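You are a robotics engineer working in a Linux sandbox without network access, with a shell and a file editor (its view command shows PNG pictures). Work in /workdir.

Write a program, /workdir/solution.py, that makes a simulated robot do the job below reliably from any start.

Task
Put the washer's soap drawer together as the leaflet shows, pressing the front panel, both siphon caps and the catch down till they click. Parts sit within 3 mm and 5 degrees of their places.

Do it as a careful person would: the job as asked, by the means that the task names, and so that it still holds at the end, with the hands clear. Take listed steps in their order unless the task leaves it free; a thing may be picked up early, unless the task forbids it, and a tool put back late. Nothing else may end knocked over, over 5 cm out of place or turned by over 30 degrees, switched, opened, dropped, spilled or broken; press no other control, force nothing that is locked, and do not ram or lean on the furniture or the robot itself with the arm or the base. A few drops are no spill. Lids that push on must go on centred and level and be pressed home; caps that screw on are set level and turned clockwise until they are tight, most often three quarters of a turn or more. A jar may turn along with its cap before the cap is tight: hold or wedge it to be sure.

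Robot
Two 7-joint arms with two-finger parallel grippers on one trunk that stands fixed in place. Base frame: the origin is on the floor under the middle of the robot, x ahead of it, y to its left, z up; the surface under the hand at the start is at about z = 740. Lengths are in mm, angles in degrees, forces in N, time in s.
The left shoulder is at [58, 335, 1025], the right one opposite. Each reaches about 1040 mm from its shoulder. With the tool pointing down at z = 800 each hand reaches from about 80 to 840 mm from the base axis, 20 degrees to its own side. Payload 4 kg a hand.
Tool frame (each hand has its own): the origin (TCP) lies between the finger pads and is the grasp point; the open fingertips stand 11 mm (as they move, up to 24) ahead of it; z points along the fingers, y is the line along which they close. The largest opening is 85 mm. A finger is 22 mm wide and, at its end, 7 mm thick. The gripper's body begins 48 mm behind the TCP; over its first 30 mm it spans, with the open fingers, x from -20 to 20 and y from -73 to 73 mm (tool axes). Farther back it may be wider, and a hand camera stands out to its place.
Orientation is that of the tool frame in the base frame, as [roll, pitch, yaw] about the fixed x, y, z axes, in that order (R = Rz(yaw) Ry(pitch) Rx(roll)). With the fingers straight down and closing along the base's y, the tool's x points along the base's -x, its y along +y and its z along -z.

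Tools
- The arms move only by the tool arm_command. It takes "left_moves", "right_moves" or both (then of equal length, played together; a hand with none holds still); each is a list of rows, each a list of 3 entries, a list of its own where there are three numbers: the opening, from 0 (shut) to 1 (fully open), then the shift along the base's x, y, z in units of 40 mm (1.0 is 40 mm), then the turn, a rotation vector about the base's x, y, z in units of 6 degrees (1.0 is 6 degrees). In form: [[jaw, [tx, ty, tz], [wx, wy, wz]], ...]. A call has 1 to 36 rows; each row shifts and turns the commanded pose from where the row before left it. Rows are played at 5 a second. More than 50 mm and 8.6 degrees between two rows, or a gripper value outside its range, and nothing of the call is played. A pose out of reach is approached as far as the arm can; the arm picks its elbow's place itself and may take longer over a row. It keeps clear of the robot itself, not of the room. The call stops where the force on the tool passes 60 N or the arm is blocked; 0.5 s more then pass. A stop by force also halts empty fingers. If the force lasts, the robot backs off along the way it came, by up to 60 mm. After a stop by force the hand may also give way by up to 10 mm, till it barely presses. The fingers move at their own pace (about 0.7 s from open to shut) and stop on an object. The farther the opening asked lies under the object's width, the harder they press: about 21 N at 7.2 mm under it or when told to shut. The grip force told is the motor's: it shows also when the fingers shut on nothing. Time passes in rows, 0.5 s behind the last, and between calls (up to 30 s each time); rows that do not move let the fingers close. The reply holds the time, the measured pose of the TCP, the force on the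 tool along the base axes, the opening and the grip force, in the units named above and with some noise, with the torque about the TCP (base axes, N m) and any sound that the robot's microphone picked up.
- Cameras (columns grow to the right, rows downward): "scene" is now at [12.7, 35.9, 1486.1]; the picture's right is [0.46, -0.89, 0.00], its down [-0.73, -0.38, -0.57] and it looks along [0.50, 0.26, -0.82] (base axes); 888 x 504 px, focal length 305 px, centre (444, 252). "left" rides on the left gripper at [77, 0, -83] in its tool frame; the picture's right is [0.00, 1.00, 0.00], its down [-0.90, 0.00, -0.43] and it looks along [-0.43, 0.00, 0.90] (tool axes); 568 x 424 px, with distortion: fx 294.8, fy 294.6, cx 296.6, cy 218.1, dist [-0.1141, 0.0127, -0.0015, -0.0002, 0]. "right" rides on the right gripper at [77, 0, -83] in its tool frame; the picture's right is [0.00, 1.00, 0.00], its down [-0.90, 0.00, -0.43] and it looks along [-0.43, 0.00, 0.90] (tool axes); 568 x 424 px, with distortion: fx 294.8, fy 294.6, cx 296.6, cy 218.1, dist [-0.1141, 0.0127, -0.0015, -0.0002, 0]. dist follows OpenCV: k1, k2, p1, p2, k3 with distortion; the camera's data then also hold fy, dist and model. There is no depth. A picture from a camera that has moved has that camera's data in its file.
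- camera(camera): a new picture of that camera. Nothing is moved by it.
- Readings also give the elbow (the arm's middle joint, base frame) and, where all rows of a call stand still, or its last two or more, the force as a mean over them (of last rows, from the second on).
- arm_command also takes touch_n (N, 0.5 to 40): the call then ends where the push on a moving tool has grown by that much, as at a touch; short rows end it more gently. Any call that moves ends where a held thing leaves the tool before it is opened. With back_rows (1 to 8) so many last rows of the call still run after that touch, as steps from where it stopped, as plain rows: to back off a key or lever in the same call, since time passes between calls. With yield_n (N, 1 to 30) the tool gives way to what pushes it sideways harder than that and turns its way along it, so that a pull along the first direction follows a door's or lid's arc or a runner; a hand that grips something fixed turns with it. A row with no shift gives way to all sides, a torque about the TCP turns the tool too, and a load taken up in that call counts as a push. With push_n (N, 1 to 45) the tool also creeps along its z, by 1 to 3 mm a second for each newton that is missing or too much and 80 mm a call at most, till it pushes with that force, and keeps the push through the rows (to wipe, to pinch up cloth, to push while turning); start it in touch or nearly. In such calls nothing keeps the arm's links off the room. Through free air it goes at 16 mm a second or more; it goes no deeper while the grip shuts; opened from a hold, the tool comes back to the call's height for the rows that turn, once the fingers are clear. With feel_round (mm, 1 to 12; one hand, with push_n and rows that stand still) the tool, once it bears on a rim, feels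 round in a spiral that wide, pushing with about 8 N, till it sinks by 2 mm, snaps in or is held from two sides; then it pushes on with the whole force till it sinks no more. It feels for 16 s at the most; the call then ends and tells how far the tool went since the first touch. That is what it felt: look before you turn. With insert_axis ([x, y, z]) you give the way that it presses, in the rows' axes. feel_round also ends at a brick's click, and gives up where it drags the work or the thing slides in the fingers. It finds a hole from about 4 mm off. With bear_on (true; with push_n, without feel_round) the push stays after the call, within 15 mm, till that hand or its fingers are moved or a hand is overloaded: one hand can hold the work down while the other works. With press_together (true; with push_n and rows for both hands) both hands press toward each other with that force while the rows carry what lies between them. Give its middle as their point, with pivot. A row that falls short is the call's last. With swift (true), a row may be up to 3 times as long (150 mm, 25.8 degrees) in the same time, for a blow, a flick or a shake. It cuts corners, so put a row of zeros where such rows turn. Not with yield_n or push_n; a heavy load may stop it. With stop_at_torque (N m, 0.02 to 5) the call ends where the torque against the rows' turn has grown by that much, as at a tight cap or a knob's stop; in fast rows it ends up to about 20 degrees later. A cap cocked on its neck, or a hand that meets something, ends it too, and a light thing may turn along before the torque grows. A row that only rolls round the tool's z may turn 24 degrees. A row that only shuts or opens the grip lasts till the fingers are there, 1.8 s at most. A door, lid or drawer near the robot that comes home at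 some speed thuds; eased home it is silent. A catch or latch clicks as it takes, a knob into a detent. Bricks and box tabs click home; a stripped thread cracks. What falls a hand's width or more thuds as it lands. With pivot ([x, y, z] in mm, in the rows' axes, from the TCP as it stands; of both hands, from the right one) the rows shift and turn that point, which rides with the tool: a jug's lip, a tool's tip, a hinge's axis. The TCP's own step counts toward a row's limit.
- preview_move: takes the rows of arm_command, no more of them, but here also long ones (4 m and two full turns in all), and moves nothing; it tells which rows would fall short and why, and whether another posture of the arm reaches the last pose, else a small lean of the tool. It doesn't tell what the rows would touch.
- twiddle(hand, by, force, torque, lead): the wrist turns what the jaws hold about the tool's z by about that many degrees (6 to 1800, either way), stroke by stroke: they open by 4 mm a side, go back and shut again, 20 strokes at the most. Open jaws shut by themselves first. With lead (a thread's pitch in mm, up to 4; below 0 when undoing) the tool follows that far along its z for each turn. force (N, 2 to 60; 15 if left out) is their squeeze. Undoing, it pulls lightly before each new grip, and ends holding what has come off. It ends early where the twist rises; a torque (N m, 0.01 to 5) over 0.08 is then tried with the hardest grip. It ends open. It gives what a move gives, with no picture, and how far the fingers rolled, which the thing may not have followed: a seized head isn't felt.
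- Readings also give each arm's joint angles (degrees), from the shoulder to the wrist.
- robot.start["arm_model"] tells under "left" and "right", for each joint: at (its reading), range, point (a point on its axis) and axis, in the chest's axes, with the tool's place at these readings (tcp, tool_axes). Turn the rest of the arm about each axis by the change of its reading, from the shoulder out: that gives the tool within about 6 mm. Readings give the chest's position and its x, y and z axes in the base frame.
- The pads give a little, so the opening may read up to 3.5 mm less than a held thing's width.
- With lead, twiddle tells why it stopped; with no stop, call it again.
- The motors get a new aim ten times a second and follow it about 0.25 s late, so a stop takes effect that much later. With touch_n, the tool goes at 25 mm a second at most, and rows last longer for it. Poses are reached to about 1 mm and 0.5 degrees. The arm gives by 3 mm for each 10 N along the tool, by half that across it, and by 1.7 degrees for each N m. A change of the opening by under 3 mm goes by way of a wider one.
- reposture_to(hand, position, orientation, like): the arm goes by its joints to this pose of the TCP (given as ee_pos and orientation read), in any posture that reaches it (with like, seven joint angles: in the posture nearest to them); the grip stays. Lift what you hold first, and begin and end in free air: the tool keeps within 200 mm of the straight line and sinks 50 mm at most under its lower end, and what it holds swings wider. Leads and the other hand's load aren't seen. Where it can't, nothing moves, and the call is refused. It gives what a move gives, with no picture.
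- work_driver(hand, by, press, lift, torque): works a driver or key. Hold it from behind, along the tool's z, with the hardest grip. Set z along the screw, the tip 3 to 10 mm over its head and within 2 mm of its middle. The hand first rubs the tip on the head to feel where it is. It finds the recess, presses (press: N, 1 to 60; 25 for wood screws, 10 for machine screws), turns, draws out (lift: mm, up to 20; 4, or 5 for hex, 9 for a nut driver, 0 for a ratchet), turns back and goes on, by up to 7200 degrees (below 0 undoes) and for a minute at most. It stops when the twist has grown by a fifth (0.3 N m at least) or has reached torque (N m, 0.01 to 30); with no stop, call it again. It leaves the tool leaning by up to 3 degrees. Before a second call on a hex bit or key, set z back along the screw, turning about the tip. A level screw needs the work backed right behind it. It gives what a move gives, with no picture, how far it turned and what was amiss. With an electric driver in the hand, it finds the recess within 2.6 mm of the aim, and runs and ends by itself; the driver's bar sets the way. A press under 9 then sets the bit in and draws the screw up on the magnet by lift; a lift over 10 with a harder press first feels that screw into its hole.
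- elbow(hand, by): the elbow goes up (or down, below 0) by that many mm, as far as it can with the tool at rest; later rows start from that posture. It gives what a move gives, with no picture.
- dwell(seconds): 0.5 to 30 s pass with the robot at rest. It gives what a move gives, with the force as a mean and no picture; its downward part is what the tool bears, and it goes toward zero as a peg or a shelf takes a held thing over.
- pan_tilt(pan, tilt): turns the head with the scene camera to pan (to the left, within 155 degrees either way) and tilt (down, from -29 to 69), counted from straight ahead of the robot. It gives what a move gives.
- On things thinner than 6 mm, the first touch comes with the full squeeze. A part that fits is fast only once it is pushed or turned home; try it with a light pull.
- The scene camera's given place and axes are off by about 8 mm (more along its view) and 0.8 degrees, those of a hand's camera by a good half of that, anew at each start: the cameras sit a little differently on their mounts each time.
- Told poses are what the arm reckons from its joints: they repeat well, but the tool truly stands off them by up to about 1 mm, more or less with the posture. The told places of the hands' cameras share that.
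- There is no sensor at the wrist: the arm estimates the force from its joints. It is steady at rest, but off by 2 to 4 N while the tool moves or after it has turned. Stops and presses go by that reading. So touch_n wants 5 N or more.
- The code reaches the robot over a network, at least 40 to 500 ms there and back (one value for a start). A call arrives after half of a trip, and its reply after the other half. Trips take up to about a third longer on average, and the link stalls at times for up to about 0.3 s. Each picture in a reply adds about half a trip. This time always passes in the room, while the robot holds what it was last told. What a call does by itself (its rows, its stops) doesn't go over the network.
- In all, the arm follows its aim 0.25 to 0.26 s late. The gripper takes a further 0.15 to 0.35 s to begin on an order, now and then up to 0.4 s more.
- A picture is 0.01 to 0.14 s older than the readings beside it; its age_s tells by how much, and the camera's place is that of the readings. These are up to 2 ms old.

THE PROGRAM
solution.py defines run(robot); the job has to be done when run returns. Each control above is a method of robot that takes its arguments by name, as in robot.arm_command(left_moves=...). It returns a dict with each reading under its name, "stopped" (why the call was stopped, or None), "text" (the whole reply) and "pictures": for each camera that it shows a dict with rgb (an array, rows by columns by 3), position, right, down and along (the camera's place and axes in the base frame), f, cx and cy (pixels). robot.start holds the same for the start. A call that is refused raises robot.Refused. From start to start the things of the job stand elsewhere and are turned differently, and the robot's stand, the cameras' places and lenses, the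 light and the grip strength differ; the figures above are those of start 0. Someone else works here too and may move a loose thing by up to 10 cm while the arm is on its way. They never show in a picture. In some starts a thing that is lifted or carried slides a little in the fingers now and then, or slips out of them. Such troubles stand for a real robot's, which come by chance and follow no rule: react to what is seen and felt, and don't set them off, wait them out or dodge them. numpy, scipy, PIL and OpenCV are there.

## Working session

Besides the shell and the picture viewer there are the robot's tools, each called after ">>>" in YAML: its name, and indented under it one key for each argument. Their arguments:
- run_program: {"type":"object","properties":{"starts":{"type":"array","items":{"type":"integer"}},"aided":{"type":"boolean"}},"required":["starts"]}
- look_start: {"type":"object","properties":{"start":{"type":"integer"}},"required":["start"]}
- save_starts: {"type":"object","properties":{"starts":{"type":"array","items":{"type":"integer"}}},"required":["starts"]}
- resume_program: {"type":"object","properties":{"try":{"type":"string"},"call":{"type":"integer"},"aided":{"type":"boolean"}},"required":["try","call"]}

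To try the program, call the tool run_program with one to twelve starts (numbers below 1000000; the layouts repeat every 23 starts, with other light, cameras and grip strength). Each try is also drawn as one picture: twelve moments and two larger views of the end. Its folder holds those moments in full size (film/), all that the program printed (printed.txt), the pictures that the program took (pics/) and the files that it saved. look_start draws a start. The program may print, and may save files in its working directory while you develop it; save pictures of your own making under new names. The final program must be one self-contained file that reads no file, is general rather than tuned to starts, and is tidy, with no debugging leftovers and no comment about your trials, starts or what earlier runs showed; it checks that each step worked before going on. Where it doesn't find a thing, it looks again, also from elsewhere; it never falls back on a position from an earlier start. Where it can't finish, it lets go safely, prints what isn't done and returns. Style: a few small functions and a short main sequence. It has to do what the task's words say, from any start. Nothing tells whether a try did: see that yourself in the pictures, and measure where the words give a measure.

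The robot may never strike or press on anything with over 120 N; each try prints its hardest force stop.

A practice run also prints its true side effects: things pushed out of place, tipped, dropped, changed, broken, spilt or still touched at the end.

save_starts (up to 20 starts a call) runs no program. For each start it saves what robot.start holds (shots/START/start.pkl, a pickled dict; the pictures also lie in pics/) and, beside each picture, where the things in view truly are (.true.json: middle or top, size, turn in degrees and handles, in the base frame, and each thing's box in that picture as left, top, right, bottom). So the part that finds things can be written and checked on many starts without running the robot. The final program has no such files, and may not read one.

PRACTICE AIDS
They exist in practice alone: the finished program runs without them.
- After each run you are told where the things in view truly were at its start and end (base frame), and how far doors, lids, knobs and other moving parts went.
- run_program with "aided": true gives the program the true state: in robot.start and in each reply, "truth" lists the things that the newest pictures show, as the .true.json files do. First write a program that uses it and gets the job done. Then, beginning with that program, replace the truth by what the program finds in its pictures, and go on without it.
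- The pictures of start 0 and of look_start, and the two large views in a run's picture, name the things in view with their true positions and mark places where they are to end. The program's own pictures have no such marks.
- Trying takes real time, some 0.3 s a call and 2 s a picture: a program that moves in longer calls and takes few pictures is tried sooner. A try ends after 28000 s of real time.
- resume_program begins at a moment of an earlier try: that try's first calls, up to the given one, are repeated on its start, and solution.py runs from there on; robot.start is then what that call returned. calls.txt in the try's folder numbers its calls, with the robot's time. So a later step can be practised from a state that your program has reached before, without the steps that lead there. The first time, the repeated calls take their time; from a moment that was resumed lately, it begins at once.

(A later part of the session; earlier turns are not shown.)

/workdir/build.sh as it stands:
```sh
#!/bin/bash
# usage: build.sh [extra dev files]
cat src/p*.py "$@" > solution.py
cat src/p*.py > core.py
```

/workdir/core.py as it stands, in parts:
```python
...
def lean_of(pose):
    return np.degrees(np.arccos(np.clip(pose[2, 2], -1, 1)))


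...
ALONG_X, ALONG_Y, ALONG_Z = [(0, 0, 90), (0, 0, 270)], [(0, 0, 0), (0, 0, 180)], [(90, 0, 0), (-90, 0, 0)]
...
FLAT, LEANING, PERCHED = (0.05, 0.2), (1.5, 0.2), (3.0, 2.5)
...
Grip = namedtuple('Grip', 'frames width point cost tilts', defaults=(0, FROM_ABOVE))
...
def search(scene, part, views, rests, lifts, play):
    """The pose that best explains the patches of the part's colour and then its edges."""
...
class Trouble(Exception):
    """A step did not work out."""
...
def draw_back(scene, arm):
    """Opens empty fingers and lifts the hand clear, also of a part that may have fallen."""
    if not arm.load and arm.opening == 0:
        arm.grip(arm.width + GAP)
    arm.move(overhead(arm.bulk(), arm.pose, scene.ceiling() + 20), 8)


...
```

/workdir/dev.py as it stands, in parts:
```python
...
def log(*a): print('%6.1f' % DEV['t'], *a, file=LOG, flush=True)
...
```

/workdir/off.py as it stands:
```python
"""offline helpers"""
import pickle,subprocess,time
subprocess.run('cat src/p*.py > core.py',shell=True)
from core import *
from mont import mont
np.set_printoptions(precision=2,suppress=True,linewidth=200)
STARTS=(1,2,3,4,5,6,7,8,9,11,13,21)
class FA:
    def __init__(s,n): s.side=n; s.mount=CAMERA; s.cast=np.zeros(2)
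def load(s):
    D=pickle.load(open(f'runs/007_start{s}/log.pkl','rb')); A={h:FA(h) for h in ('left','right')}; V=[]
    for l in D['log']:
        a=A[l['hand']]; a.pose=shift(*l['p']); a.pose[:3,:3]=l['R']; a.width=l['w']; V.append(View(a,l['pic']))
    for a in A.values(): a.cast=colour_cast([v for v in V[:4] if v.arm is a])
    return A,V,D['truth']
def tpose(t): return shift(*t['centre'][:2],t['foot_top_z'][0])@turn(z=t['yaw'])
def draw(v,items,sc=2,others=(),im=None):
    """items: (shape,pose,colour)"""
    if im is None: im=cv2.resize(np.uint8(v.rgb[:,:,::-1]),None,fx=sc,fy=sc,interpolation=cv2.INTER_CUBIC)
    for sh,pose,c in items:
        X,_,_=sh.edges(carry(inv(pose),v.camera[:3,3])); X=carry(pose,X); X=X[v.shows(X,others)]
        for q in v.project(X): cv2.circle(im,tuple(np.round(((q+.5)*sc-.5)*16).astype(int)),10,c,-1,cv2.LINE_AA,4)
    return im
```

>>> run_program:
  starts: [115,116,117,118,119,121,122,123,124,126,129,133]

```text
start 115: the program ran to its end; ended at 427 s after 253 calls; force stops 0; side effects: none; picture: runs/031_start115/film.png
truly, at the start (base frame, mm): soap drawer body middle [590.0, 91.0, 771.0], turned -82.0 degrees; blue grille middle [579.0, 496.0, 753.0], turned 147.0 degrees; yellow grille middle [602.0, -108.0, 753.0], turned 173.0 degrees; tablet sieve middle [459.0, -129.0, 762.0], turned 157.0 degrees; liquid gate middle [688.0, -98.0, 781.0], turned -59.0 degrees; powder comb middle [722.0, -77.0, 781.0], turned -59.0 degrees; blue siphon cap middle [639.0, 253.0, 758.0], turned -55.0 degrees; yellow siphon cap middle [782.0, 29.0, 758.0], turned -157.0 degrees; release catch middle [502.0, 239.0, 751.0], turned -86.0 degrees; drawer front panel middle [644.0, 319.0, 773.0], turned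 -174.0 degrees; small pine holder middle [705.0, -88.0, 753.0], turned 31.0 degrees
truly, at the end (base frame, mm): soap drawer body middle [596.0, 89.0, 771.0], turned -82.0 degrees; blue grille middle [558.0, 84.0, 801.0], turned 98.0 degrees; yellow grille middle [652.0, 42.0, 801.0], turned 98.0 degrees; tablet sieve middle [556.0, 29.0, 796.0], turned -82.0 degrees; liquid gate middle [559.0, 140.0, 779.0], turned -82.0 degrees; powder comb middle [653.0, 153.0, 779.0], turned -82.0 degrees; blue siphon cap middle [558.0, 84.0, 766.0], turned 5.0 degrees; release catch middle [657.0, 98.0, 797.0], turned -82.0 degrees; drawer front panel middle [492.0, 75.0, 774.0], turned -82.0 degrees

start 116: the program ran to its end; ended at 513 s after 277 calls; force stops 0; side effects: none; picture: runs/031_start116/film.png
truly, at the start (base frame, mm): soap drawer body middle [697.0, 112.0, 771.0], turned 170.0 degrees; blue grille middle [526.0, 209.0, 753.0], turned 161.0 degrees; yellow grille middle [521.0, -55.0, 753.0], turned -30.0 degrees; tablet sieve middle [523.0, -165.0, 762.0], turned 107.0 degrees; liquid gate middle [672.0, -154.0, 781.0], turned -100.0 degrees; powder comb middle [712.0, -160.0, 781.0], turned -100.0 degrees; blue siphon cap middle [769.0, 295.0, 758.0], turned -82.0 degrees; yellow siphon cap middle [817.0, -41.0, 758.0], turned -80.0 degrees; release catch middle [633.0, 265.0, 751.0], turned 103.0 degrees; drawer front panel middle [653.0, 405.0, 773.0], turned -39.0 degrees; small pine holder middle [692.0, -157.0, 753.0], turned -10.0 degrees
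truly, at the end (base frame, mm): soap drawer body middle [700.0, 92.0, 771.0], turned 171.0 degrees; blue grille middle [706.0, 129.0, 801.0], turned -9.0 degrees; yellow grille middle [638.0, 52.0, 801.0], turned -9.0 degrees; tablet sieve middle [654.0, 149.0, 796.0], turned 171.0 degrees; liquid gate middle [760.0, 113.0, 779.0], turned -9.0 degrees; powder comb middle [744.0, 19.0, 779.0], turned 170.0 degrees; release catch middle [690.0, 31.0, 797.0], turned 171.0 degrees; drawer front panel middle [717.0, 196.0, 774.0], turned 171.0 degrees

start 117: the program ran to its end; ended at 613 s after 287 calls; force stops 0; side effects: none; picture: runs/031_start117/film.png
truly, at the start (base frame, mm): soap drawer body middle [667.0, 112.0, 771.0], turned -12.0 degrees; blue grille middle [468.0, 175.0, 753.0], turned -27.0 degrees; yellow grille middle [760.0, -310.0, 753.0], turned 93.0 degrees; tablet sieve middle [471.0, -73.0, 762.0], turned -13.0 degrees; liquid gate middle [570.0, -134.0, 781.0], turned -92.0 degrees; powder comb middle [609.0, -135.0, 781.0], turned -92.0 degrees; blue siphon cap middle [787.0, 281.0, 758.0], turned -64.0 degrees; yellow siphon cap middle [709.0, -47.0, 758.0], turned 33.0 degrees; release catch middle [449.0, 323.0, 751.0], turned -86.0 degrees; drawer front panel middle [571.0, 379.0, 773.0], turned -43.0 degrees; small pine holder middle [589.0, -135.0, 753.0], turned -2.0 degrees
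truly, at the end (base frame, mm): soap drawer body middle [668.0, 114.0, 771.0], turned -13.0 degrees; blue grille middle [660.0, 77.0, 801.0], turned 167.0 degrees; yellow grille middle [733.0, 150.0, 801.0], turned 167.0 degrees; tablet sieve middle [711.0, 55.0, 796.0], turned -13.0 degrees; liquid gate middle [609.0, 97.0, 779.0], turned -13.0 degrees; powder comb middle [629.0, 189.0, 779.0], turned 167.0 degrees; release catch middle [682.0, 174.0, 797.0], turned -13.0 degrees; drawer front panel middle [645.0, 11.0, 774.0], turned -13.0 degrees

start 118: the program ran to its end; ended at 1310 s after 483 calls; force stops 0; side effects: none; picture: runs/031_start118/film.png
truly, at the start (base frame, mm): soap drawer body middle [627.0, 33.0, 771.0], turned 96.0 degrees; blue grille middle [517.0, 193.0, 753.0], turned -83.0 degrees; yellow grille middle [445.0, -37.0, 753.0], turned 68.0 degrees; tablet sieve middle [524.0, -289.0, 762.0], turned -106.0 degrees; liquid gate middle [627.0, -221.0, 781.0], turned -102.0 degrees; powder comb middle [667.0, -229.0, 781.0], turned -102.0 degrees; blue siphon cap middle [719.0, 246.0, 758.0], turned -70.0 degrees; yellow siphon cap middle [582.0, -115.0, 758.0], turned 155.0 degrees; release catch middle [404.0, 280.0, 751.0], turned -103.0 degrees; drawer front panel middle [542.0, 368.0, 773.0], turned 27.0 degrees; small pine holder middle [647.0, -225.0, 753.0], turned -12.0 degrees
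truly, at the end (base frame, mm): soap drawer body middle [624.0, 32.0, 771.0], turned 96.0 degrees; blue grille middle [661.0, 36.0, 801.0], turned -84.0 degrees; yellow grille middle [569.0, 81.0, 801.0], turned 96.0 degrees; tablet sieve middle [523.0, -290.0, 762.0], turned -106.0 degrees; liquid gate middle [659.0, -19.0, 779.0], turned -84.0 degrees; powder comb middle [564.0, -29.0, 779.0], turned -84.0 degrees; blue siphon cap middle [662.0, 36.0, 766.0], turned -24.0 degrees; yellow siphon cap middle [569.0, 82.0, 766.0], turned -24.0 degrees; release catch middle [404.0, 280.0, 751.0], turned -103.0 degrees; drawer front panel middle [728.0, 43.0, 774.0], turned 96.0 degrees
Looking again: the fingers missed the tablet sieve
Looking again: the fingers missed the tablet sieve
Looking again: the fingers missed the tablet sieve
Looking again: the fingers missed the tablet sieve
Looking again: the fingers missed the tablet sieve
Looking again: the fingers missed the tablet sieve
Looking again: the fingers missed the tablet sieve
Looking again: the fingers missed the tablet sieve
Looking again: the fingers missed the tablet sieve
Stopped because the fingers missed the tablet sieve. Not done: tablet sieve, release catch.

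start 119: the program ran to its end; ended at 544 s after 252 calls; force stops 0; side effects: none; picture: runs/031_start119/film.png
truly, at the start (base frame, mm): soap drawer body middle [605.0, 168.0, 771.0], turned 180.0 degrees; blue grille middle [465.0, 111.0, 753.0], turned -4.0 degrees; yellow grille middle [713.0, -226.0, 753.0], turned 68.0 degrees; tablet sieve middle [550.0, -182.0, 762.0], turned -98.0 degrees; liquid gate middle [578.0, -75.0, 781.0], turned -115.0 degrees; powder comb middle [615.0, -92.0, 781.0], turned -115.0 degrees; blue siphon cap middle [654.0, 312.0, 758.0], turned -104.0 degrees; yellow siphon cap middle [755.0, -14.0, 758.0], turned -168.0 degrees; release catch middle [471.0, 237.0, 751.0], turned -125.0 degrees; drawer front panel middle [657.0, 409.0, 773.0], turned 3.0 degrees; small pine holder middle [596.0, -83.0, 753.0], turned -25.0 degrees
truly, at the end (base frame, mm): soap drawer body middle [605.0, 166.0, 771.0], turned 179.0 degrees; blue grille middle [606.0, 203.0, 801.0], turned -1.0 degrees; yellow grille middle [550.0, 116.0, 801.0], turned 179.0 degrees; tablet sieve middle [550.0, 215.0, 796.0], turned -1.0 degrees; liquid gate middle [661.0, 195.0, 779.0], turned 179.0 degrees; powder comb middle [660.0, 99.0, 779.0], turned 179.0 degrees; release catch middle [604.0, 104.0, 797.0], turned 179.0 degrees; drawer front panel middle [607.0, 271.0, 774.0], turned 179.0 degrees

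start 121: the program ran to its end; ended at 478 s after 262 calls; force stops 0; side effects: none; picture: runs/031_start121/film.png
truly, at the start (base frame, mm): soap drawer body middle [639.0, -5.0, 771.0], turned 177.0 degrees; blue grille middle [658.0, 174.0, 753.0], turned -79.0 degrees; yellow grille middle [966.0, -155.0, 753.0], turned 133.0 degrees; tablet sieve middle [650.0, -280.0, 762.0], turned 138.0 degrees; liquid gate middle [672.0, -164.0, 781.0], turned -103.0 degrees; powder comb middle [711.0, -173.0, 781.0], turned -103.0 degrees; blue siphon cap middle [705.0, 260.0, 758.0], turned -86.0 degrees; yellow siphon cap middle [769.0, -29.0, 758.0], turned -76.0 degrees; release catch middle [527.0, 222.0, 751.0], turned -66.0 degrees; drawer front panel middle [635.0, 351.0, 773.0], turned -6.0 degrees; small pine holder middle [692.0, -169.0, 753.0], turned -13.0 degrees
truly, at the end (base frame, mm): soap drawer body middle [639.0, -9.0, 771.0], turned 178.0 degrees; blue grille middle [641.0, 29.0, 801.0], turned 178.0 degrees; yellow grille middle [583.0, -56.0, 801.0], turned 178.0 degrees; tablet sieve middle [586.0, 42.0, 796.0], turned 178.0 degrees; liquid gate middle [695.0, 19.0, 779.0], turned 178.0 degrees; powder comb middle [692.0, -75.0, 779.0], turned -2.0 degrees; yellow siphon cap middle [582.0, -57.0, 766.0], turned -53.0 degrees; release catch middle [637.0, -71.0, 797.0], turned 178.0 degrees; drawer front panel middle [643.0, 96.0, 774.0], turned 178.0 degrees

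start 122: the program ran to its end; ended at 582 s after 268 calls; force stops 0; side effects: none; picture: runs/031_start122/film.png
truly, at the start (base frame, mm): soap drawer body middle [716.0, 71.0, 771.0], turned -100.0 degrees; blue grille middle [587.0, 274.0, 753.0], turned -7.0 degrees; yellow grille middle [531.0, -5.0, 753.0], turned 83.0 degrees; tablet sieve middle [529.0, 141.0, 762.0], turned 91.0 degrees; liquid gate middle [680.0, -249.0, 781.0], turned -69.0 degrees; powder comb middle [717.0, -234.0, 781.0], turned -69.0 degrees; blue siphon cap middle [719.0, 256.0, 758.0], turned -68.0 degrees; yellow siphon cap middle [662.0, -102.0, 758.0], turned 96.0 degrees; release catch middle [503.0, 247.0, 751.0], turned -65.0 degrees; drawer front panel middle [690.0, 368.0, 773.0], turned 1.0 degrees; small pine holder middle [699.0, -242.0, 753.0], turned 21.0 degrees
truly, at the end (base frame, mm): soap drawer body middle [723.0, 69.0, 771.0], turned -100.0 degrees; blue grille middle [686.0, 75.0, 801.0], turned -100.0 degrees; yellow grille middle [763.0, 6.0, 801.0], turned 80.0 degrees; tablet sieve middle [666.0, 24.0, 796.0], turned 80.0 degrees; liquid gate middle [703.0, 129.0, 779.0], turned 80.0 degrees; powder comb middle [797.0, 112.0, 779.0], turned 80.0 degrees; release catch middle [784.0, 58.0, 797.0], turned -100.0 degrees; drawer front panel middle [620.0, 88.0, 774.0], turned -100.0 degrees
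Looking again: the yellow siphon cap is not where it was

start 123: the program ran to its end; ended at 1397 s after 542 calls; force stops 0; side effects: none; picture: runs/031_start123/film.png
truly, at the start (base frame, mm): soap drawer body middle [707.0, 103.0, 771.0], turned 92.0 degrees; blue grille middle [509.0, 136.0, 753.0], turned 20.0 degrees; yellow grille middle [494.0, -94.0, 753.0], turned -110.0 degrees; tablet sieve middle [798.0, -184.0, 762.0], turned 141.0 degrees; liquid gate middle [618.0, -79.0, 781.0], turned -96.0 degrees; powder comb middle [657.0, -83.0, 781.0], turned -96.0 degrees; blue siphon cap middle [741.0, 250.0, 758.0], turned 29.0 degrees; yellow siphon cap middle [793.0, -35.0, 758.0], turned -79.0 degrees; release catch middle [532.0, 276.0, 751.0], turned -80.0 degrees; drawer front panel middle [554.0, 388.0, 773.0], turned 153.0 degrees; small pine holder middle [638.0, -81.0, 753.0], turned -6.0 degrees
truly, at the end (base frame, mm): soap drawer body middle [711.0, 80.0, 771.0], turned 142.0 degrees; blue grille middle [735.0, 110.0, 801.0], turned -38.0 degrees; yellow grille middle [637.0, 74.0, 801.0], turned -38.0 degrees; tablet sieve middle [798.0, -184.0, 762.0], turned 141.0 degrees; liquid gate middle [773.0, 70.0, 779.0], turned -38.0 degrees; powder comb middle [714.0, -5.0, 779.0], turned -38.0 degrees; release catch middle [532.0, 276.0, 751.0], turned -80.0 degrees; drawer front panel middle [776.0, 163.0, 774.0], turned 142.0 degrees
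Looking again: the front panel cannot be put in as it is held
Looking again: the fingers missed the tablet sieve
Looking again: the fingers missed the tablet sieve
Looking again: the fingers missed the tablet sieve
Looking again: the fingers missed the tablet sieve
Looking again: the fingers missed the tablet sieve
Looking again: the fingers missed the tablet sieve
Looking again: the fingers missed the tablet sieve
Looking again: the fingers missed the tablet sieve
Looking again: the fingers missed the tablet sieve
Stopped because the fingers missed the tablet sieve. Not done: tablet sieve, release catch.

start 124: the program ran to its end; ended at 917 s after 359 calls; force stops 0; side effects: none; picture: runs/031_start124/film.png
truly, at the start (base frame, mm): soap drawer body middle [678.0, -45.0, 771.0], turned -88.0 degrees; blue grille middle [516.0, 16.0, 753.0], turned -7.0 degrees; yellow grille middle [524.0, -282.0, 753.0], turned -126.0 degrees; tablet sieve middle [651.0, -271.0, 762.0], turned 46.0 degrees; liquid gate middle [813.0, -338.0, 781.0], turned -67.0 degrees; powder comb middle [850.0, -323.0, 781.0], turned -67.0 degrees; blue siphon cap middle [744.0, 103.0, 758.0], turned -102.0 degrees; yellow siphon cap middle [702.0, -171.0, 758.0], turned 180.0 degrees; release catch middle [628.0, 153.0, 751.0], turned 52.0 degrees; drawer front panel middle [747.0, 256.0, 773.0], turned 62.0 degrees
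truly, at the end (base frame, mm): soap drawer body middle [683.0, -43.0, 771.0], turned -88.0 degrees; blue grille middle [645.0, -45.0, 801.0], turned 92.0 degrees; yellow grille middle [735.0, -96.0, 801.0], turned -88.0 degrees; tablet sieve middle [637.0, -100.0, 796.0], turned 92.0 degrees; liquid gate middle [650.0, 11.0, 779.0], turned -88.0 degrees; powder comb middle [746.0, 15.0, 779.0], turned -88.0 degrees; blue siphon cap middle [645.0, -45.0, 766.0], turned -146.0 degrees; yellow siphon cap middle [735.0, -96.0, 766.0], turned 150.0 degrees; release catch middle [745.0, -41.0, 797.0], turned 92.0 degrees; drawer front panel middle [578.0, -47.0, 774.0], turned -88.0 degrees
Looking again: the front panel slipped out of the fingers
Looking again: the front panel is not where it was
Looking again: the yellow siphon cap is not where it was

start 126: the program ran to its end; ended at 539 s after 268 calls; force stops 0; side effects: none; picture: runs/031_start126/film.png
truly, at the start (base frame, mm): soap drawer body middle [489.0, -2.0, 771.0], turned -173.0 degrees; blue grille middle [713.0, -39.0, 753.0], turned 169.0 degrees; yellow grille middle [645.0, -202.0, 753.0], turned -112.0 degrees; tablet sieve middle [580.0, -311.0, 762.0], turned -95.0 degrees; liquid gate middle [720.0, -305.0, 781.0], turned -98.0 degrees; powder comb middle [760.0, -310.0, 781.0], turned -98.0 degrees; blue siphon cap middle [729.0, 180.0, 758.0], turned -61.0 degrees; yellow siphon cap middle [737.0, -222.0, 758.0], turned -167.0 degrees; release catch middle [502.0, 175.0, 751.0], turned 33.0 degrees; drawer front panel middle [653.0, 173.0, 773.0], turned -98.0 degrees
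truly, at the end (base frame, mm): soap drawer body middle [490.0, -7.0, 771.0], turned -173.0 degrees; blue grille middle [486.0, 31.0, 801.0], turned -173.0 degrees; yellow grille middle [441.0, -62.0, 801.0], turned 7.0 degrees; tablet sieve middle [430.0, 35.0, 796.0], turned -173.0 degrees; liquid gate middle [540.0, 30.0, 779.0], turned 7.0 degrees; powder comb middle [552.0, -65.0, 779.0], turned 7.0 degrees; yellow siphon cap middle [441.0, -63.0, 766.0], turned 63.0 degrees; release catch middle [497.0, -68.0, 797.0], turned 7.0 degrees; drawer front panel middle [478.0, 98.0, 774.0], turned -173.0 degrees
Looking again: the release catch is not where it was

start 129: the program ran to its end; ended at 492 s after 269 calls; force stops 0; side effects: none; picture: runs/031_start129/film.png
truly, at the start (base frame, mm): soap drawer body middle [587.0, -27.0, 771.0], turned -178.0 degrees; blue grille middle [406.0, -1.0, 753.0], turned 58.0 degrees; yellow grille middle [551.0, -227.0, 753.0], turned -49.0 degrees; tablet sieve middle [517.0, -400.0, 762.0], turned 170.0 degrees; liquid gate middle [652.0, -317.0, 781.0], turned -116.0 degrees; powder comb middle [687.0, -335.0, 781.0], turned -116.0 degrees; blue siphon cap middle [597.0, 108.0, 758.0], turned -26.0 degrees; yellow siphon cap middle [643.0, -236.0, 758.0], turned 106.0 degrees; release catch middle [442.0, 115.0, 751.0], turned -107.0 degrees; drawer front panel middle [570.0, 258.0, 773.0], turned -161.0 degrees; small pine holder middle [670.0, -326.0, 753.0], turned -26.0 degrees
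truly, at the end (base frame, mm): soap drawer body middle [586.0, -30.0, 771.0], turned -177.0 degrees; blue grille middle [585.0, 8.0, 801.0], turned 3.0 degrees; yellow grille middle [534.0, -83.0, 801.0], turned 2.0 degrees; tablet sieve middle [530.0, 16.0, 796.0], turned -177.0 degrees; liquid gate middle [640.0, 2.0, 779.0], turned 3.0 degrees; powder comb middle [644.0, -93.0, 779.0], turned 2.0 degrees; blue siphon cap middle [585.0, 8.0, 766.0], turned 65.0 degrees; release catch middle [589.0, -92.0, 797.0], turned -178.0 degrees; drawer front panel middle [582.0, 75.0, 774.0], turned -178.0 degrees; small pine holder middle [669.0, -326.0, 753.0], turned -26.0 degrees
Looking again: the yellow grille is not where it was

start 133: the program ran to its end; ended at 578 s after 276 calls; force stops 0; side effects: none; picture: runs/031_start133/film.png
truly, at the start (base frame, mm): soap drawer body middle [690.0, 100.0, 771.0], turned 84.0 degrees; blue grille middle [477.0, 153.0, 753.0], turned -99.0 degrees; yellow grille middle [610.0, -77.0, 753.0], turned -161.0 degrees; tablet sieve middle [561.0, -305.0, 762.0], turned -107.0 degrees; liquid gate middle [651.0, -197.0, 781.0], turned -118.0 degrees; powder comb middle [686.0, -216.0, 781.0], turned -118.0 degrees; blue siphon cap middle [607.0, 257.0, 758.0], turned -120.0 degrees; yellow siphon cap middle [732.0, -47.0, 758.0], turned 128.0 degrees; release catch middle [536.0, 229.0, 751.0], turned 49.0 degrees; drawer front panel middle [685.0, 376.0, 773.0], turned -7.0 degrees; small pine holder middle [668.0, -206.0, 753.0], turned -28.0 degrees
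truly, at the end (base frame, mm): soap drawer body middle [668.0, 103.0, 771.0], turned 33.0 degrees; blue grille middle [688.0, 71.0, 801.0], turned -147.0 degrees; yellow grille middle [687.0, 174.0, 801.0], turned -147.0 degrees; tablet sieve middle [741.0, 92.0, 796.0], turned -147.0 degrees; liquid gate middle [638.0, 48.0, 779.0], turned 33.0 degrees; powder comb middle [586.0, 127.0, 779.0], turned 33.0 degrees; release catch middle [634.0, 154.0, 797.0], turned 33.0 degrees; drawer front panel middle [725.0, 15.0, 774.0], turned 33.0 degrees
```

```bash
cd /workdir; for r in 118 123; do grep -nE "sieve" runs/031_start$r/log.txt | sed -n 1,9p | cut -c1-170; done; grep -n "PLAN tablet sieve pick" runs/03[01]*/log.txt runs/028*/log.txt | awk '{print $1,$7,$8,$12,$13}' | sed 's/\/log.txt:[0-9]*://; s/runs.//' | uniq -c; sed -n 1,3p runs/031_start118/calls.txt | cut -c1-200
```

```text
10:  63.6 find tablet sieve [ 523.3 -289.3  740.  -105.4    0. ] 0.96 (0.05, 0.2) [0, 1, 2, 3] cpu 1
221: 375.0 PLAN tablet sieve pick right w30 cost 19 tilts 8 8 seat cpu 0
222: 378.6    fit tablet sieve v [69] [-0.  -0.  -0.2  0.2  0.2  0.1] 0.97
223: 383.6    fit tablet sieve v [70] [-0.  -0.   0.   0.3 -0.1 -0.3] 0.96
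224: 385.5 TROUBLE in pick_up the fingers missed the tablet sieve
230: 406.2 find tablet sieve [ 523.4 -289.2  740.2   74.6    0. ] 0.93 (0.05, 0.2) [71, 72, 73, 74] cpu 1
232: 406.2 PLAN tablet sieve pick right w30 cost 20 tilts 8 8 seat cpu 0
233: 419.0    fit tablet sieve v [75] [-0.  -0.  -0.2  0.4 -0.1  0. ] 1.00
234: 423.6    fit tablet sieve v [76] [-0.  -0.  -0.  -0.2 -0.1 -0.3] 0.96
9:  59.1 find tablet sieve [ 797.9 -184.7  739.9  -38.5    0. ] 0.62 (0.05, 0.2) [0, 1, 2, 3] cpu 2
26: 104.1 find tablet sieve [ 798.  -184.6  740.   141.3    0. ] 0.56 (0.05, 0.2) [12, 13, 14, 15] cpu 2
57: 161.7 find tablet sieve [ 798.4 -184.5  740.   141.2    0. ] 0.56 (0.05, 0.2) [21, 22, 23, 24] cpu 2
287: 496.6 PLAN tablet sieve pick right w30 cost 38 tilts 24 24 seat cpu 0
288: 506.1    fit tablet sieve v [88] [ 0.  -0.  -0.3 -0.6  0.2  0.2] 0.99
289: 511.0    fit tablet sieve v [89] [-0.   0.  -0.1  0.2  0.   0.2] 0.91
290: 513.0 TROUBLE in pick_up the fingers missed the tablet sieve
296: 532.0 find tablet sieve [ 797.6 -184.7  740.1  -38.8    0. ] 0.65 (0.05, 0.2) [90, 91, 92, 93] cpu 3
298: 532.0 PLAN tablet sieve pick right w30 cost 38 tilts 24 24 seat cpu 0
      1 030_start102 right w4 16 16
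      1 030_start104 right w4 0 0
      1 030_start105 right w4 8 8
      1 030_start107 right w4 16 16
      1 030_start108 right w4 8 8
      1 030_start109 right w4 0 0
      1 031_start115 right w4 0 0
      1 031_start116 left w4 0 0
      1 031_start117 left w4 0 0
      7 031_start118 right w30 8 8
      1 031_start1181045.8 w30 cost 8 seat
      1 031_start1181160.0 w30 cost 8 seat
      1 031_start1181273.0 w30 cost 8 seat
      1 031_start119 left w4 0 0
      1 031_start121 right w4 0 0
      1 031_start122 left w4 0 0
      6 031_start123 right w30 24 24
      1 031_start1231033.4 w30 cost 24 seat
      1 031_start1231143.9 w30 cost 24 seat
      1 031_start1231253.9 w30 cost 24 seat
      1 031_start1231362.6 w30 cost 24 seat
      1 031_start124 right w4 0 0
      1 031_start126 right w4 0 0
      1 031_start129 right w4 0 0
      1 031_start133 right w4 24 24
      1 028_start101 right w4 0 0
      1 028_start92 right w4 0 0
      1 028_start93 left w4 0 0
      1 028_start96 left w4 8 8
      1 028_start97 right w4 0 0
      1 028_start98 right w4 0 0
1 7.7 s reposture_to
2 10.1 s reposture_to
3 11.0 s arm_command
```

```bash
cd /workdir && python3 vw.py 031_start118 2 2 180,130,460,400 70r 70 && grep -nE " 38[2-6]\.[0-9] s" runs/031_start118/calls.txt; sed -n 220,226p runs/031_start118/log.txt | cut -c1-150; grep -l "PLAN tablet sieve pick.* w30" runs/*/log.txt
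```

```text
201:201 383.6 s arm_command
202:202 383.8 s camera
203:203 385.5 s arm_command
204:204 386.4 s arm_command
 375.0    fit liquid gate v [68] [-0.4  0.   0.2  0.1  0.4  0.4] 0.58
 375.0 PLAN tablet sieve pick right w30 cost 19 tilts 8 8 seat cpu 0
 378.6    fit tablet sieve v [69] [-0.  -0.  -0.2  0.2  0.2  0.1] 0.97
 383.6    fit tablet sieve v [70] [-0.  -0.   0.   0.3 -0.1 -0.3] 0.96
 385.5 TROUBLE in pick_up the fingers missed the tablet sieve
 406.2    fit drawer body v [71] [ 0.  -0.2 -0.2  1.7  0.7  0.2] 0.97
 406.2    fit drawer body v [71] [ 0.   0.  -0.1 -1.1  0.4  0.2] 0.72
runs/018_start72/log.txt
runs/021_start87/log.txt
runs/024_start2/log.txt
runs/031_start118/log.txt
runs/031_start123/log.txt
```

View /workdir/v/a.png

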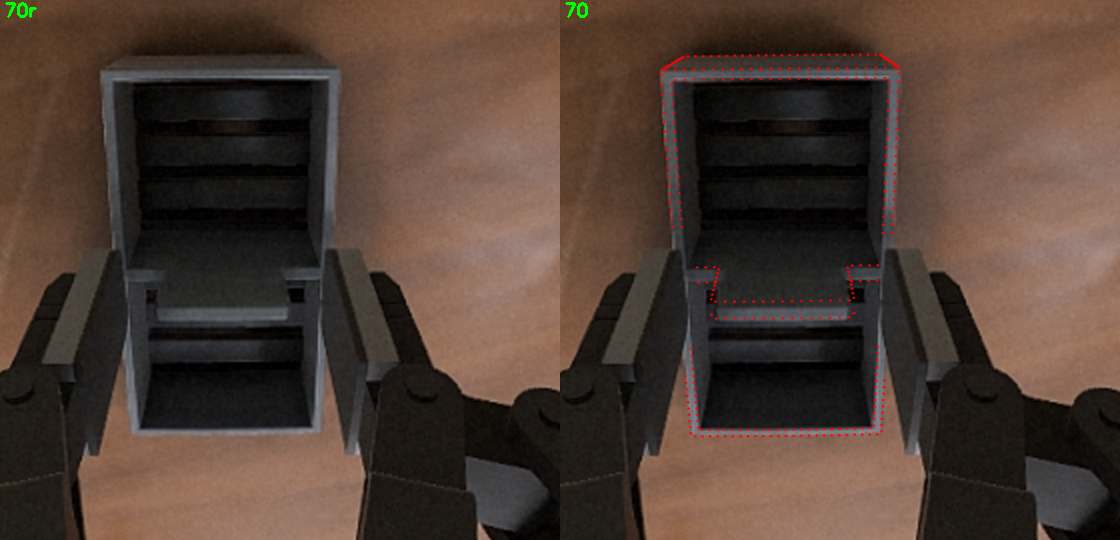

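```bash
cd /workdir && for r in 018_start72 021_start87 024_start2; do grep -A8 "PLAN tablet sieve pick.* w30" runs/$r/log.txt | grep -E "held [0-9]|TROUBLE" | head -2 | cut -c1-100; done; cat > t32.py <<'E'
"""planned against read width for every recorded grasp"""
import glob,re,collections
D=collections.defaultdict(list)
for f in sorted(glob.glob('runs/0[1-9]*/log.txt')):
    if int(f[5:8])<18: continue
    cur=None
    for l in open(f):
        if m:=re.search(r'PLAN (.*) pick \w+ w(\d+)',l): cur=(m[1].split()[-1],int(m[2]))
        elif cur and (m:=re.search(r'  held ([\d.]+)',l)): D[cur].append(float(m[1])); cur=None
        elif cur and 'fingers missed' in l: D[cur].append(None); cur=None
for k,v in sorted(D.items()):
    w=[x for x in v if x is not None]; print(k,len(w),'missed',len(v)-len(w),w and (min(w),max(w)))
E
python3 t32.py
```

```text
 346.1   held 28.1 [ 0.1  0.3 -0.   0.1 -0.5 -1. ]
 454.4   held 28.1 [ 0.1  0.3  0.2 -0.4  0.2 -0.3]
3775.3 TROUBLE in pick_up the tablet sieve is not where it was
('cap', 21) 112 missed 0 (19.1, 20.9)
('cap', 36) 2 missed 0 (36.0, 36.1)
('catch', 30) 34 missed 2 (29.9, 30.1)
('catch', 40) 6 missed 0 (39.9, 40.2)
('comb', 4) 5 missed 0 (3.8, 4.1)
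('comb', 26) 41 missed 3 (25.8, 26.1)
('comb', 50) 1 missed 0 (50.7, 50.7)
('comb', 70) 1 missed 0 (70.0, 70.0)
('gate', 4) 7 missed 0 (3.8, 4.1)
('gate', 26) 43 missed 2 (25.5, 26.4)
('gate', 50) 3 missed 1 (50.7, 50.7)
('gate', 70) 1 missed 0 (70.0, 70.0)
('grille', 6) 80 missed 0 (5.9, 6.1)
('grille', 30) 13 missed 0 (29.9, 30.1)
('panel', 21) 56 missed 0 (20.6, 21.3)
('panel', 66) 6 missed 0 (65.9, 66.0)
('sieve', 4) 40 missed 0 (3.8, 4.1)
('sieve', 30) 2 missed 20 (28.1, 28.1)
```

```bash
cd /workdir && cat > ed.py <<'E'
def sub(f,a,b):
    f='src/'+f+'.py'; s=open(f).read(); assert s.count(a)==1,(f,a,s.count(a)); open(f,'w').write(s.replace(a,b))
E
python3 - <<'E'
from ed import sub
sub('p1_shapes','[-14.7, 14.7, -2, 2, 0, 43.9]','[-13.8, 13.8, -2, 2, 0, 43.9]')
sub('p2_things','Grip(ALONG_X, 30, (0, 0, 39.5), 6)','Grip(ALONG_X, 28, (0, 0, 39.5), 6)')
sub('p2_things','''        self.pose, self.play = pose, FLAT
''','''        self.pose, self.play, self.misses = pose, FLAT, Counter()
''')
sub('p2_things','''    """A thing on the table, which looks the same at each of its turns; its pose is None until it is found."""''',
'''    """A thing on the table, which looks the same at each of its turns. Its pose is None until it is found;
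    its misses count the grasps that failed, by their width."""''')
sub('p5_plan','''    ways = [(arm, *grasp) for arm in scene.arms for grasp in thing.grasps]
''','''    ways = [(arm, cost + 5 * thing.misses[width], width, tool)
            for arm in scene.arms for cost, width, tool in thing.grasps]
''')
sub('p6_steps','''            raise Trouble(f'the fingers met something at the {thing.name}')
''','''            thing.misses[plan.width] += 1
            raise Trouble(f'the fingers met something at the {thing.name}')
''')
sub('p6_steps','''    if abs(arm.width - plan.width) > 2:
''','''    if not max(plan.width - 3.5, plan.width / 2) < arm.width < plan.width + 2.5:
        thing.misses[plan.width] += 1
''')
E
for r in 123 133 116; do echo == $r; grep -E "PLAN front|NO PLAN|TROUBLE|BODY|SET DOWN|find body|leaflet|find front" runs/031_start$r/log.txt | head -16 | cut -c1-150; done; echo == 124;  grep -E "front" runs/031_start124/log.txt | head -34 | cut -c1-150
```

```text
== 123
  13.7 find body [709.8 105.2 730.9  91.7   0.4] edge 389.0
  13.7 leaflet [870.3  95.2 740.  -77.2   0. ]
  40.0 leaflet [874.6  93.1 740.  -77.2   0. ]
  59.1 leaflet [876.   96.7 740.  -78.6   0. ]
  59.1 find front panel [552.5 386.9 740.1 153.4   0.1] 0.75 (0.05, 0.2) [0, 1, 2, 3] cpu 1
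  86.0 BODY SLID [706.7  82.1 739.6 142.2   0.5] cpu 2
 104.1 find body [707.1  82.4 740.2 142.1   0.2] edge 389.0
 104.1 leaflet [875.9  97.  740.  -78.3   0. ]
 104.1 find front panel [552.6 386.9 740.2 153.4   0.1] 0.76 (0.05, 0.2) [12, 13, 14, 15] cpu 1
 104.1 PLAN front panel pick left w21 cost 12 tilts 8 8 seat cpu 0
 130.0 NO PLAN front panel
 147.9 SET DOWN [656.5 332.3 740.   45.9   0. ]
 147.9 TROUBLE in advance the front panel cannot be put in as it is held
 161.7 find body [707.4  82.4 740.3 142.2   0.2] edge 389.0
 161.7 leaflet [875.9  97.5 740.  -78.2   0. ]
 161.7 find front panel [657.1 332.5 739.6  45.8   0. ] 0.52 (0.05, 0.2) [21, 22, 23, 24] cpu 1
== 133
  16.1 find body [689.3  95.7 734.9  83.3   0.1] edge 383.0
  16.1 leaflet [829.7  91.7 740.  -93.5   0. ]
  42.8 leaflet [830.9  88.7 740.  -93.    0. ]
  66.2 leaflet [833.3  89.1 740.  -92.3   0. ]
  66.2 find front panel [685.2 376.6 739.8  -7.    0.1] 0.94 (0.05, 0.2) [0, 1, 2, 3] cpu 1
  96.7 BODY SLID [670.1 100.1 739.8  33.5   0.5] cpu 1
 113.9 find body [668.9  99.3 739.4  33.5   0.2] edge 386.0
 113.9 leaflet [832.8  91.6 740.  -93.    0. ]
 113.9 find front panel [685.4 376.8 740.   -7.    0.1] 0.93 (0.05, 0.2) [12, 13, 14, 15] cpu 1
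 113.9 PLAN front panel pick left w21 cost 27 tilts 24 24 seat cpu 0
 140.8 PLAN front panel held left w17 cost 15 tilts 24 24 seat cpu 0
== 116
  13.5 find body [695.5 117.6 740.1 169.6   0.4] edge 431.0
  13.5 leaflet [ 910.5   75.7  740.  -106.4    0. ]
  38.9 leaflet [ 914.3   74.7  740.  -106.3    0. ]
  60.8 leaflet [ 916.5   69.1  740.  -107.3    0. ]
  60.8 find front panel [652.8 404.9 739.6 -39.    0.1] 0.95 (0.05, 0.2) [0, 1, 2, 3] cpu 1
  89.6 BODY SLID [696.7  91.1 739.9 169.6   0.2] cpu 1
 109.0 find body [695.8  90.9 739.8 169.6   0.2] edge 431.0
 109.0 leaflet [ 915.4   67.2  740.  -106.2    0. ]
 109.0 find front panel [652.4 404.4 739.5 -39.    0.1] 0.93 (0.05, 0.2) [12, 13, 14, 15] cpu 1
 109.0 PLAN front panel pick left w21 cost 6 tilts 0 0 seat cpu 0
 138.4 PLAN front panel held left w17 cost 3 tilts 0 1 seat cpu 0
== 124
  65.4 find front panel [745.1 255.5 739.8  61.9   0. ] 0.72 (0.05, 0.2) [0, 1, 2, 3] cpu 1
  65.4 PLAN front panel pick left w21 cost 6 tilts 0 0 seat cpu 0
  83.0    fit front panel v [10] [ 0.   0.  -0.1  2.7 -0.2  0.2] 0.90
  87.5    fit front panel v [11] [ 0.  -0.  -0.   1.2  1.6  0.3] 0.91
  91.7    fit front panel v [12] [ 0.4  0.4  0.1  0.3  0.9 -0.2] 0.82
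  91.7    fit front panel v [12] [ 0.  -0.3 -0.1  2.2  0.  -0.3] 0.83
  91.7    fit front panel v [12] [ 0.2 -0.3 -0.1  1.5  0.  -0.3] 0.83
  91.7 PLAN front panel held left w17 cost 3 tilts 0 1 seat cpu 0
  95.4 TROUBLE in insert the front panel slipped out of the fingers
 117.0 FALLEN front panel [730. 165. 754.  90.] 0.58 F v13-16 cpu 21 None
 170.5 FALLEN front panel [731. 164. 753.  90.] 0.72 F v17-19 cpu 20 None
 170.5 PLAN front panel pick left w66 cost 186 tilts 28 62 [673.  373.3 839.8 142.2  90. ] cpu 1
 196.8    fit front panel v [20] [ 0.  -0.   0.   1.  -0.7  0.1] 0.97
 203.1    fit front panel v [21] [ 0.  -0.  -0.1  0.  -0.5 -0.1] 0.97
 207.8    fit front panel v [22] [ 0.1 -0.2 -0.   0.3  0.2 -0.2] 0.90
 207.8    fit front panel v [22] [ 0.1  0.1 -0.  -0.  -0.  -0.1] 0.89
 207.8    fit front panel v [22] [ 0.1  0.1 -0.  -0.  -0.  -0.1] 0.89
 207.8 PLAN front panel held left w62 cost 142 tilts 28 62 [673.  373.3 839.8 142.2  90. ] cpu 1
 219.1    fit front panel v [23] [ 0.1 -0.6 -0.5  0.   0.8  0.8] 0.94
 219.1    fit front panel v [23] [-0.   0.6  0.2 -0.1 -0.1  0.5] 0.95
 219.1    fit front panel v [23] [-0.2  0.7  0.1 -0.2 -0.2  0.5] 0.93
 224.0    fit front panel v [24] [-0.1 -0.8 -0.1  0.   0.4  0.5] 0.84
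 224.0    fit front panel v [24] [ 0.   1.  -0.3 -0.3  0.2  0.7] 0.97
 224.0    fit front panel v [24] [ 0.1  1.3 -0.2 -0.3  0.2  1. ] 0.93
 232.0 PLAN front panel pick left w21 cost 46 tilts 50 40 seat cpu 1
 246.1    fit front panel v [25] [-0.   0.  -0.5  1.   1.2  0. ] 0.00
 246.1 TROUBLE in pick_up the front panel is not where it was
 295.1 FALLEN front panel [615. 268. 753.  90.] 0.81 F v26-33 cpu 46 None
 341.7 FALLEN front panel [615. 268. 753.  90.] 0.64 P v34-36 cpu 21 None
 341.7 PLAN front panel pick left w66 cost 172 tilts 24 66 [499.3 -77.1 839.8 100.9  90. ] cpu 4
 370.6    fit front panel v [37] [-0.4  0.5  0.2 -0.5  0.1  0.4] 0.93
 377.4    fit front panel v [38] [ 0.3 -0.4 -0.1 -0.1 -0.2 -0.8] 0.96
 382.5    fit front panel v [39] [ 0.4  0.5 -0.1 -0.1  0.4  0.1] 0.99
 382.5    fit front panel v [39] [-0.  -0.4  0.1  0.2 -0.1 -0.4] 0.98
```

```bash
cd /workdir && grep -A12 "104.1 PLAN" runs/031_start123/log.txt | cut -c1-150; grep -A3 "161.7 PLAN" runs/031_start123/log.txt | cut -c1-150; grep -B1 -A4 "224.0    fit front panel v \[24\] \[ 0.1" runs/031_start124/log.txt | cut -c1-150; grep -E " 22[4-9]\.| 23[0-3]\." runs/031_start124/calls.txt; python3 vw.py 031_start124 0.8 3 - 23 24 25
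```

```text
 104.1 PLAN front panel pick left w21 cost 12 tilts 8 8 seat cpu 0
 122.6    fit front panel v [16] [-0.  -0.   0.1  1.3  0.6 -0. ] 0.94
 126.4    fit front panel v [17] [ 0.  -0.  -0.1  0.1  0.1  0. ] 0.73
 130.0    fit front panel v [18] [ 0.3  1.  -0.3 -0.2  0.3  0.2] 0.82
 130.0    fit front panel v [18] [ 0.1 -1.2  0.2  0.5  0.6  4.9] 0.91
 130.0    fit front panel v [18] [ 0.2  1.2 -0.1 -0.3  0.1  1.3] 0.83
 130.0   held 20.7 [ 0.1  1.1  0.1 -1.6  0.5  0. ]
 130.0 NO PLAN front panel
 136.7    fit front panel v [19] [ 0.2  0.7 -0.3  0.   0.2 -0.2] 0.80
 136.7    fit front panel v [19] [ 0.1  0.1  0.  -0.1 -0.  -0.1] 0.80
 136.7    fit front panel v [19] [ 0.1  0.3 -0.  -0.2 -0.  -0.1] 0.78
 141.1    fit front panel v [20] [ 0.2  0.9 -0.4 -0.   0.2 -0.3] 0.81
 141.1    fit front panel v [20] [ 0.1 -0.   0.   0.  -0.  -0.3] 0.83
 161.7 PLAN front panel pick left w21 cost 14 tilts 8 8 seat cpu 0
 178.7    fit front panel v [25] [-0.   0.   0.   0.   0.2  0.1] 0.78
 182.7    fit front panel v [26] [-0.   0.  -0.  -0.2 -0.1  0.2] 0.86
 186.3    fit front panel v [27] [ 0.1  1.  -0.3 -0.4  0.6 -0.2] 0.79
 224.0    fit front panel v [24] [ 0.   1.  -0.3 -0.3  0.2  0.7] 0.97
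 224.0    fit front panel v [24] [ 0.1  1.3 -0.2 -0.3  0.2  1. ] 0.93
 228.0    > left stopped in row 12 (left hand): TOUCH |  F [-0.9  0.7  1.4]
 232.0 SET DOWN [673.  373.3 839.8 142.2  90. ]
 232.0 PLAN front panel pick left w21 cost 46 tilts 50 40 seat cpu 1
 246.1    fit front panel v [25] [-0.   0.  -0.5  1.   1.2  0. ] 0.00
67 224.0 s arm_command
68 224.4 s camera
69 228.0 s arm_command
70 229.8 s arm_command
71 232.0 s arm_command
```

View /workdir/v/a.png

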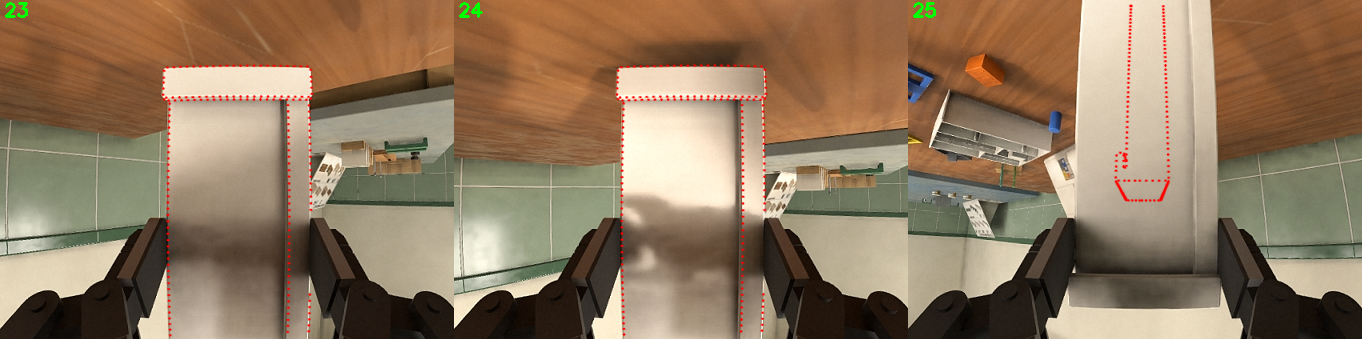

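```bash
cd /workdir && python3 - <<'E'
from ed import sub
sub('p6_steps','''    part.pose, part.play, part.astray = goal, FLAT, lean_of(goal) > 1
''','''    part.pose, part.play, part.astray = goal, FLAT, lean_of(goal) > 1
    draw_back(scene, arm)
''')
E
./build.sh dev.py; timeout 500 python3 dry.py 2>&1 | grep -E "TROUBLE|!reach|Error"
```

```text
(no output)
```

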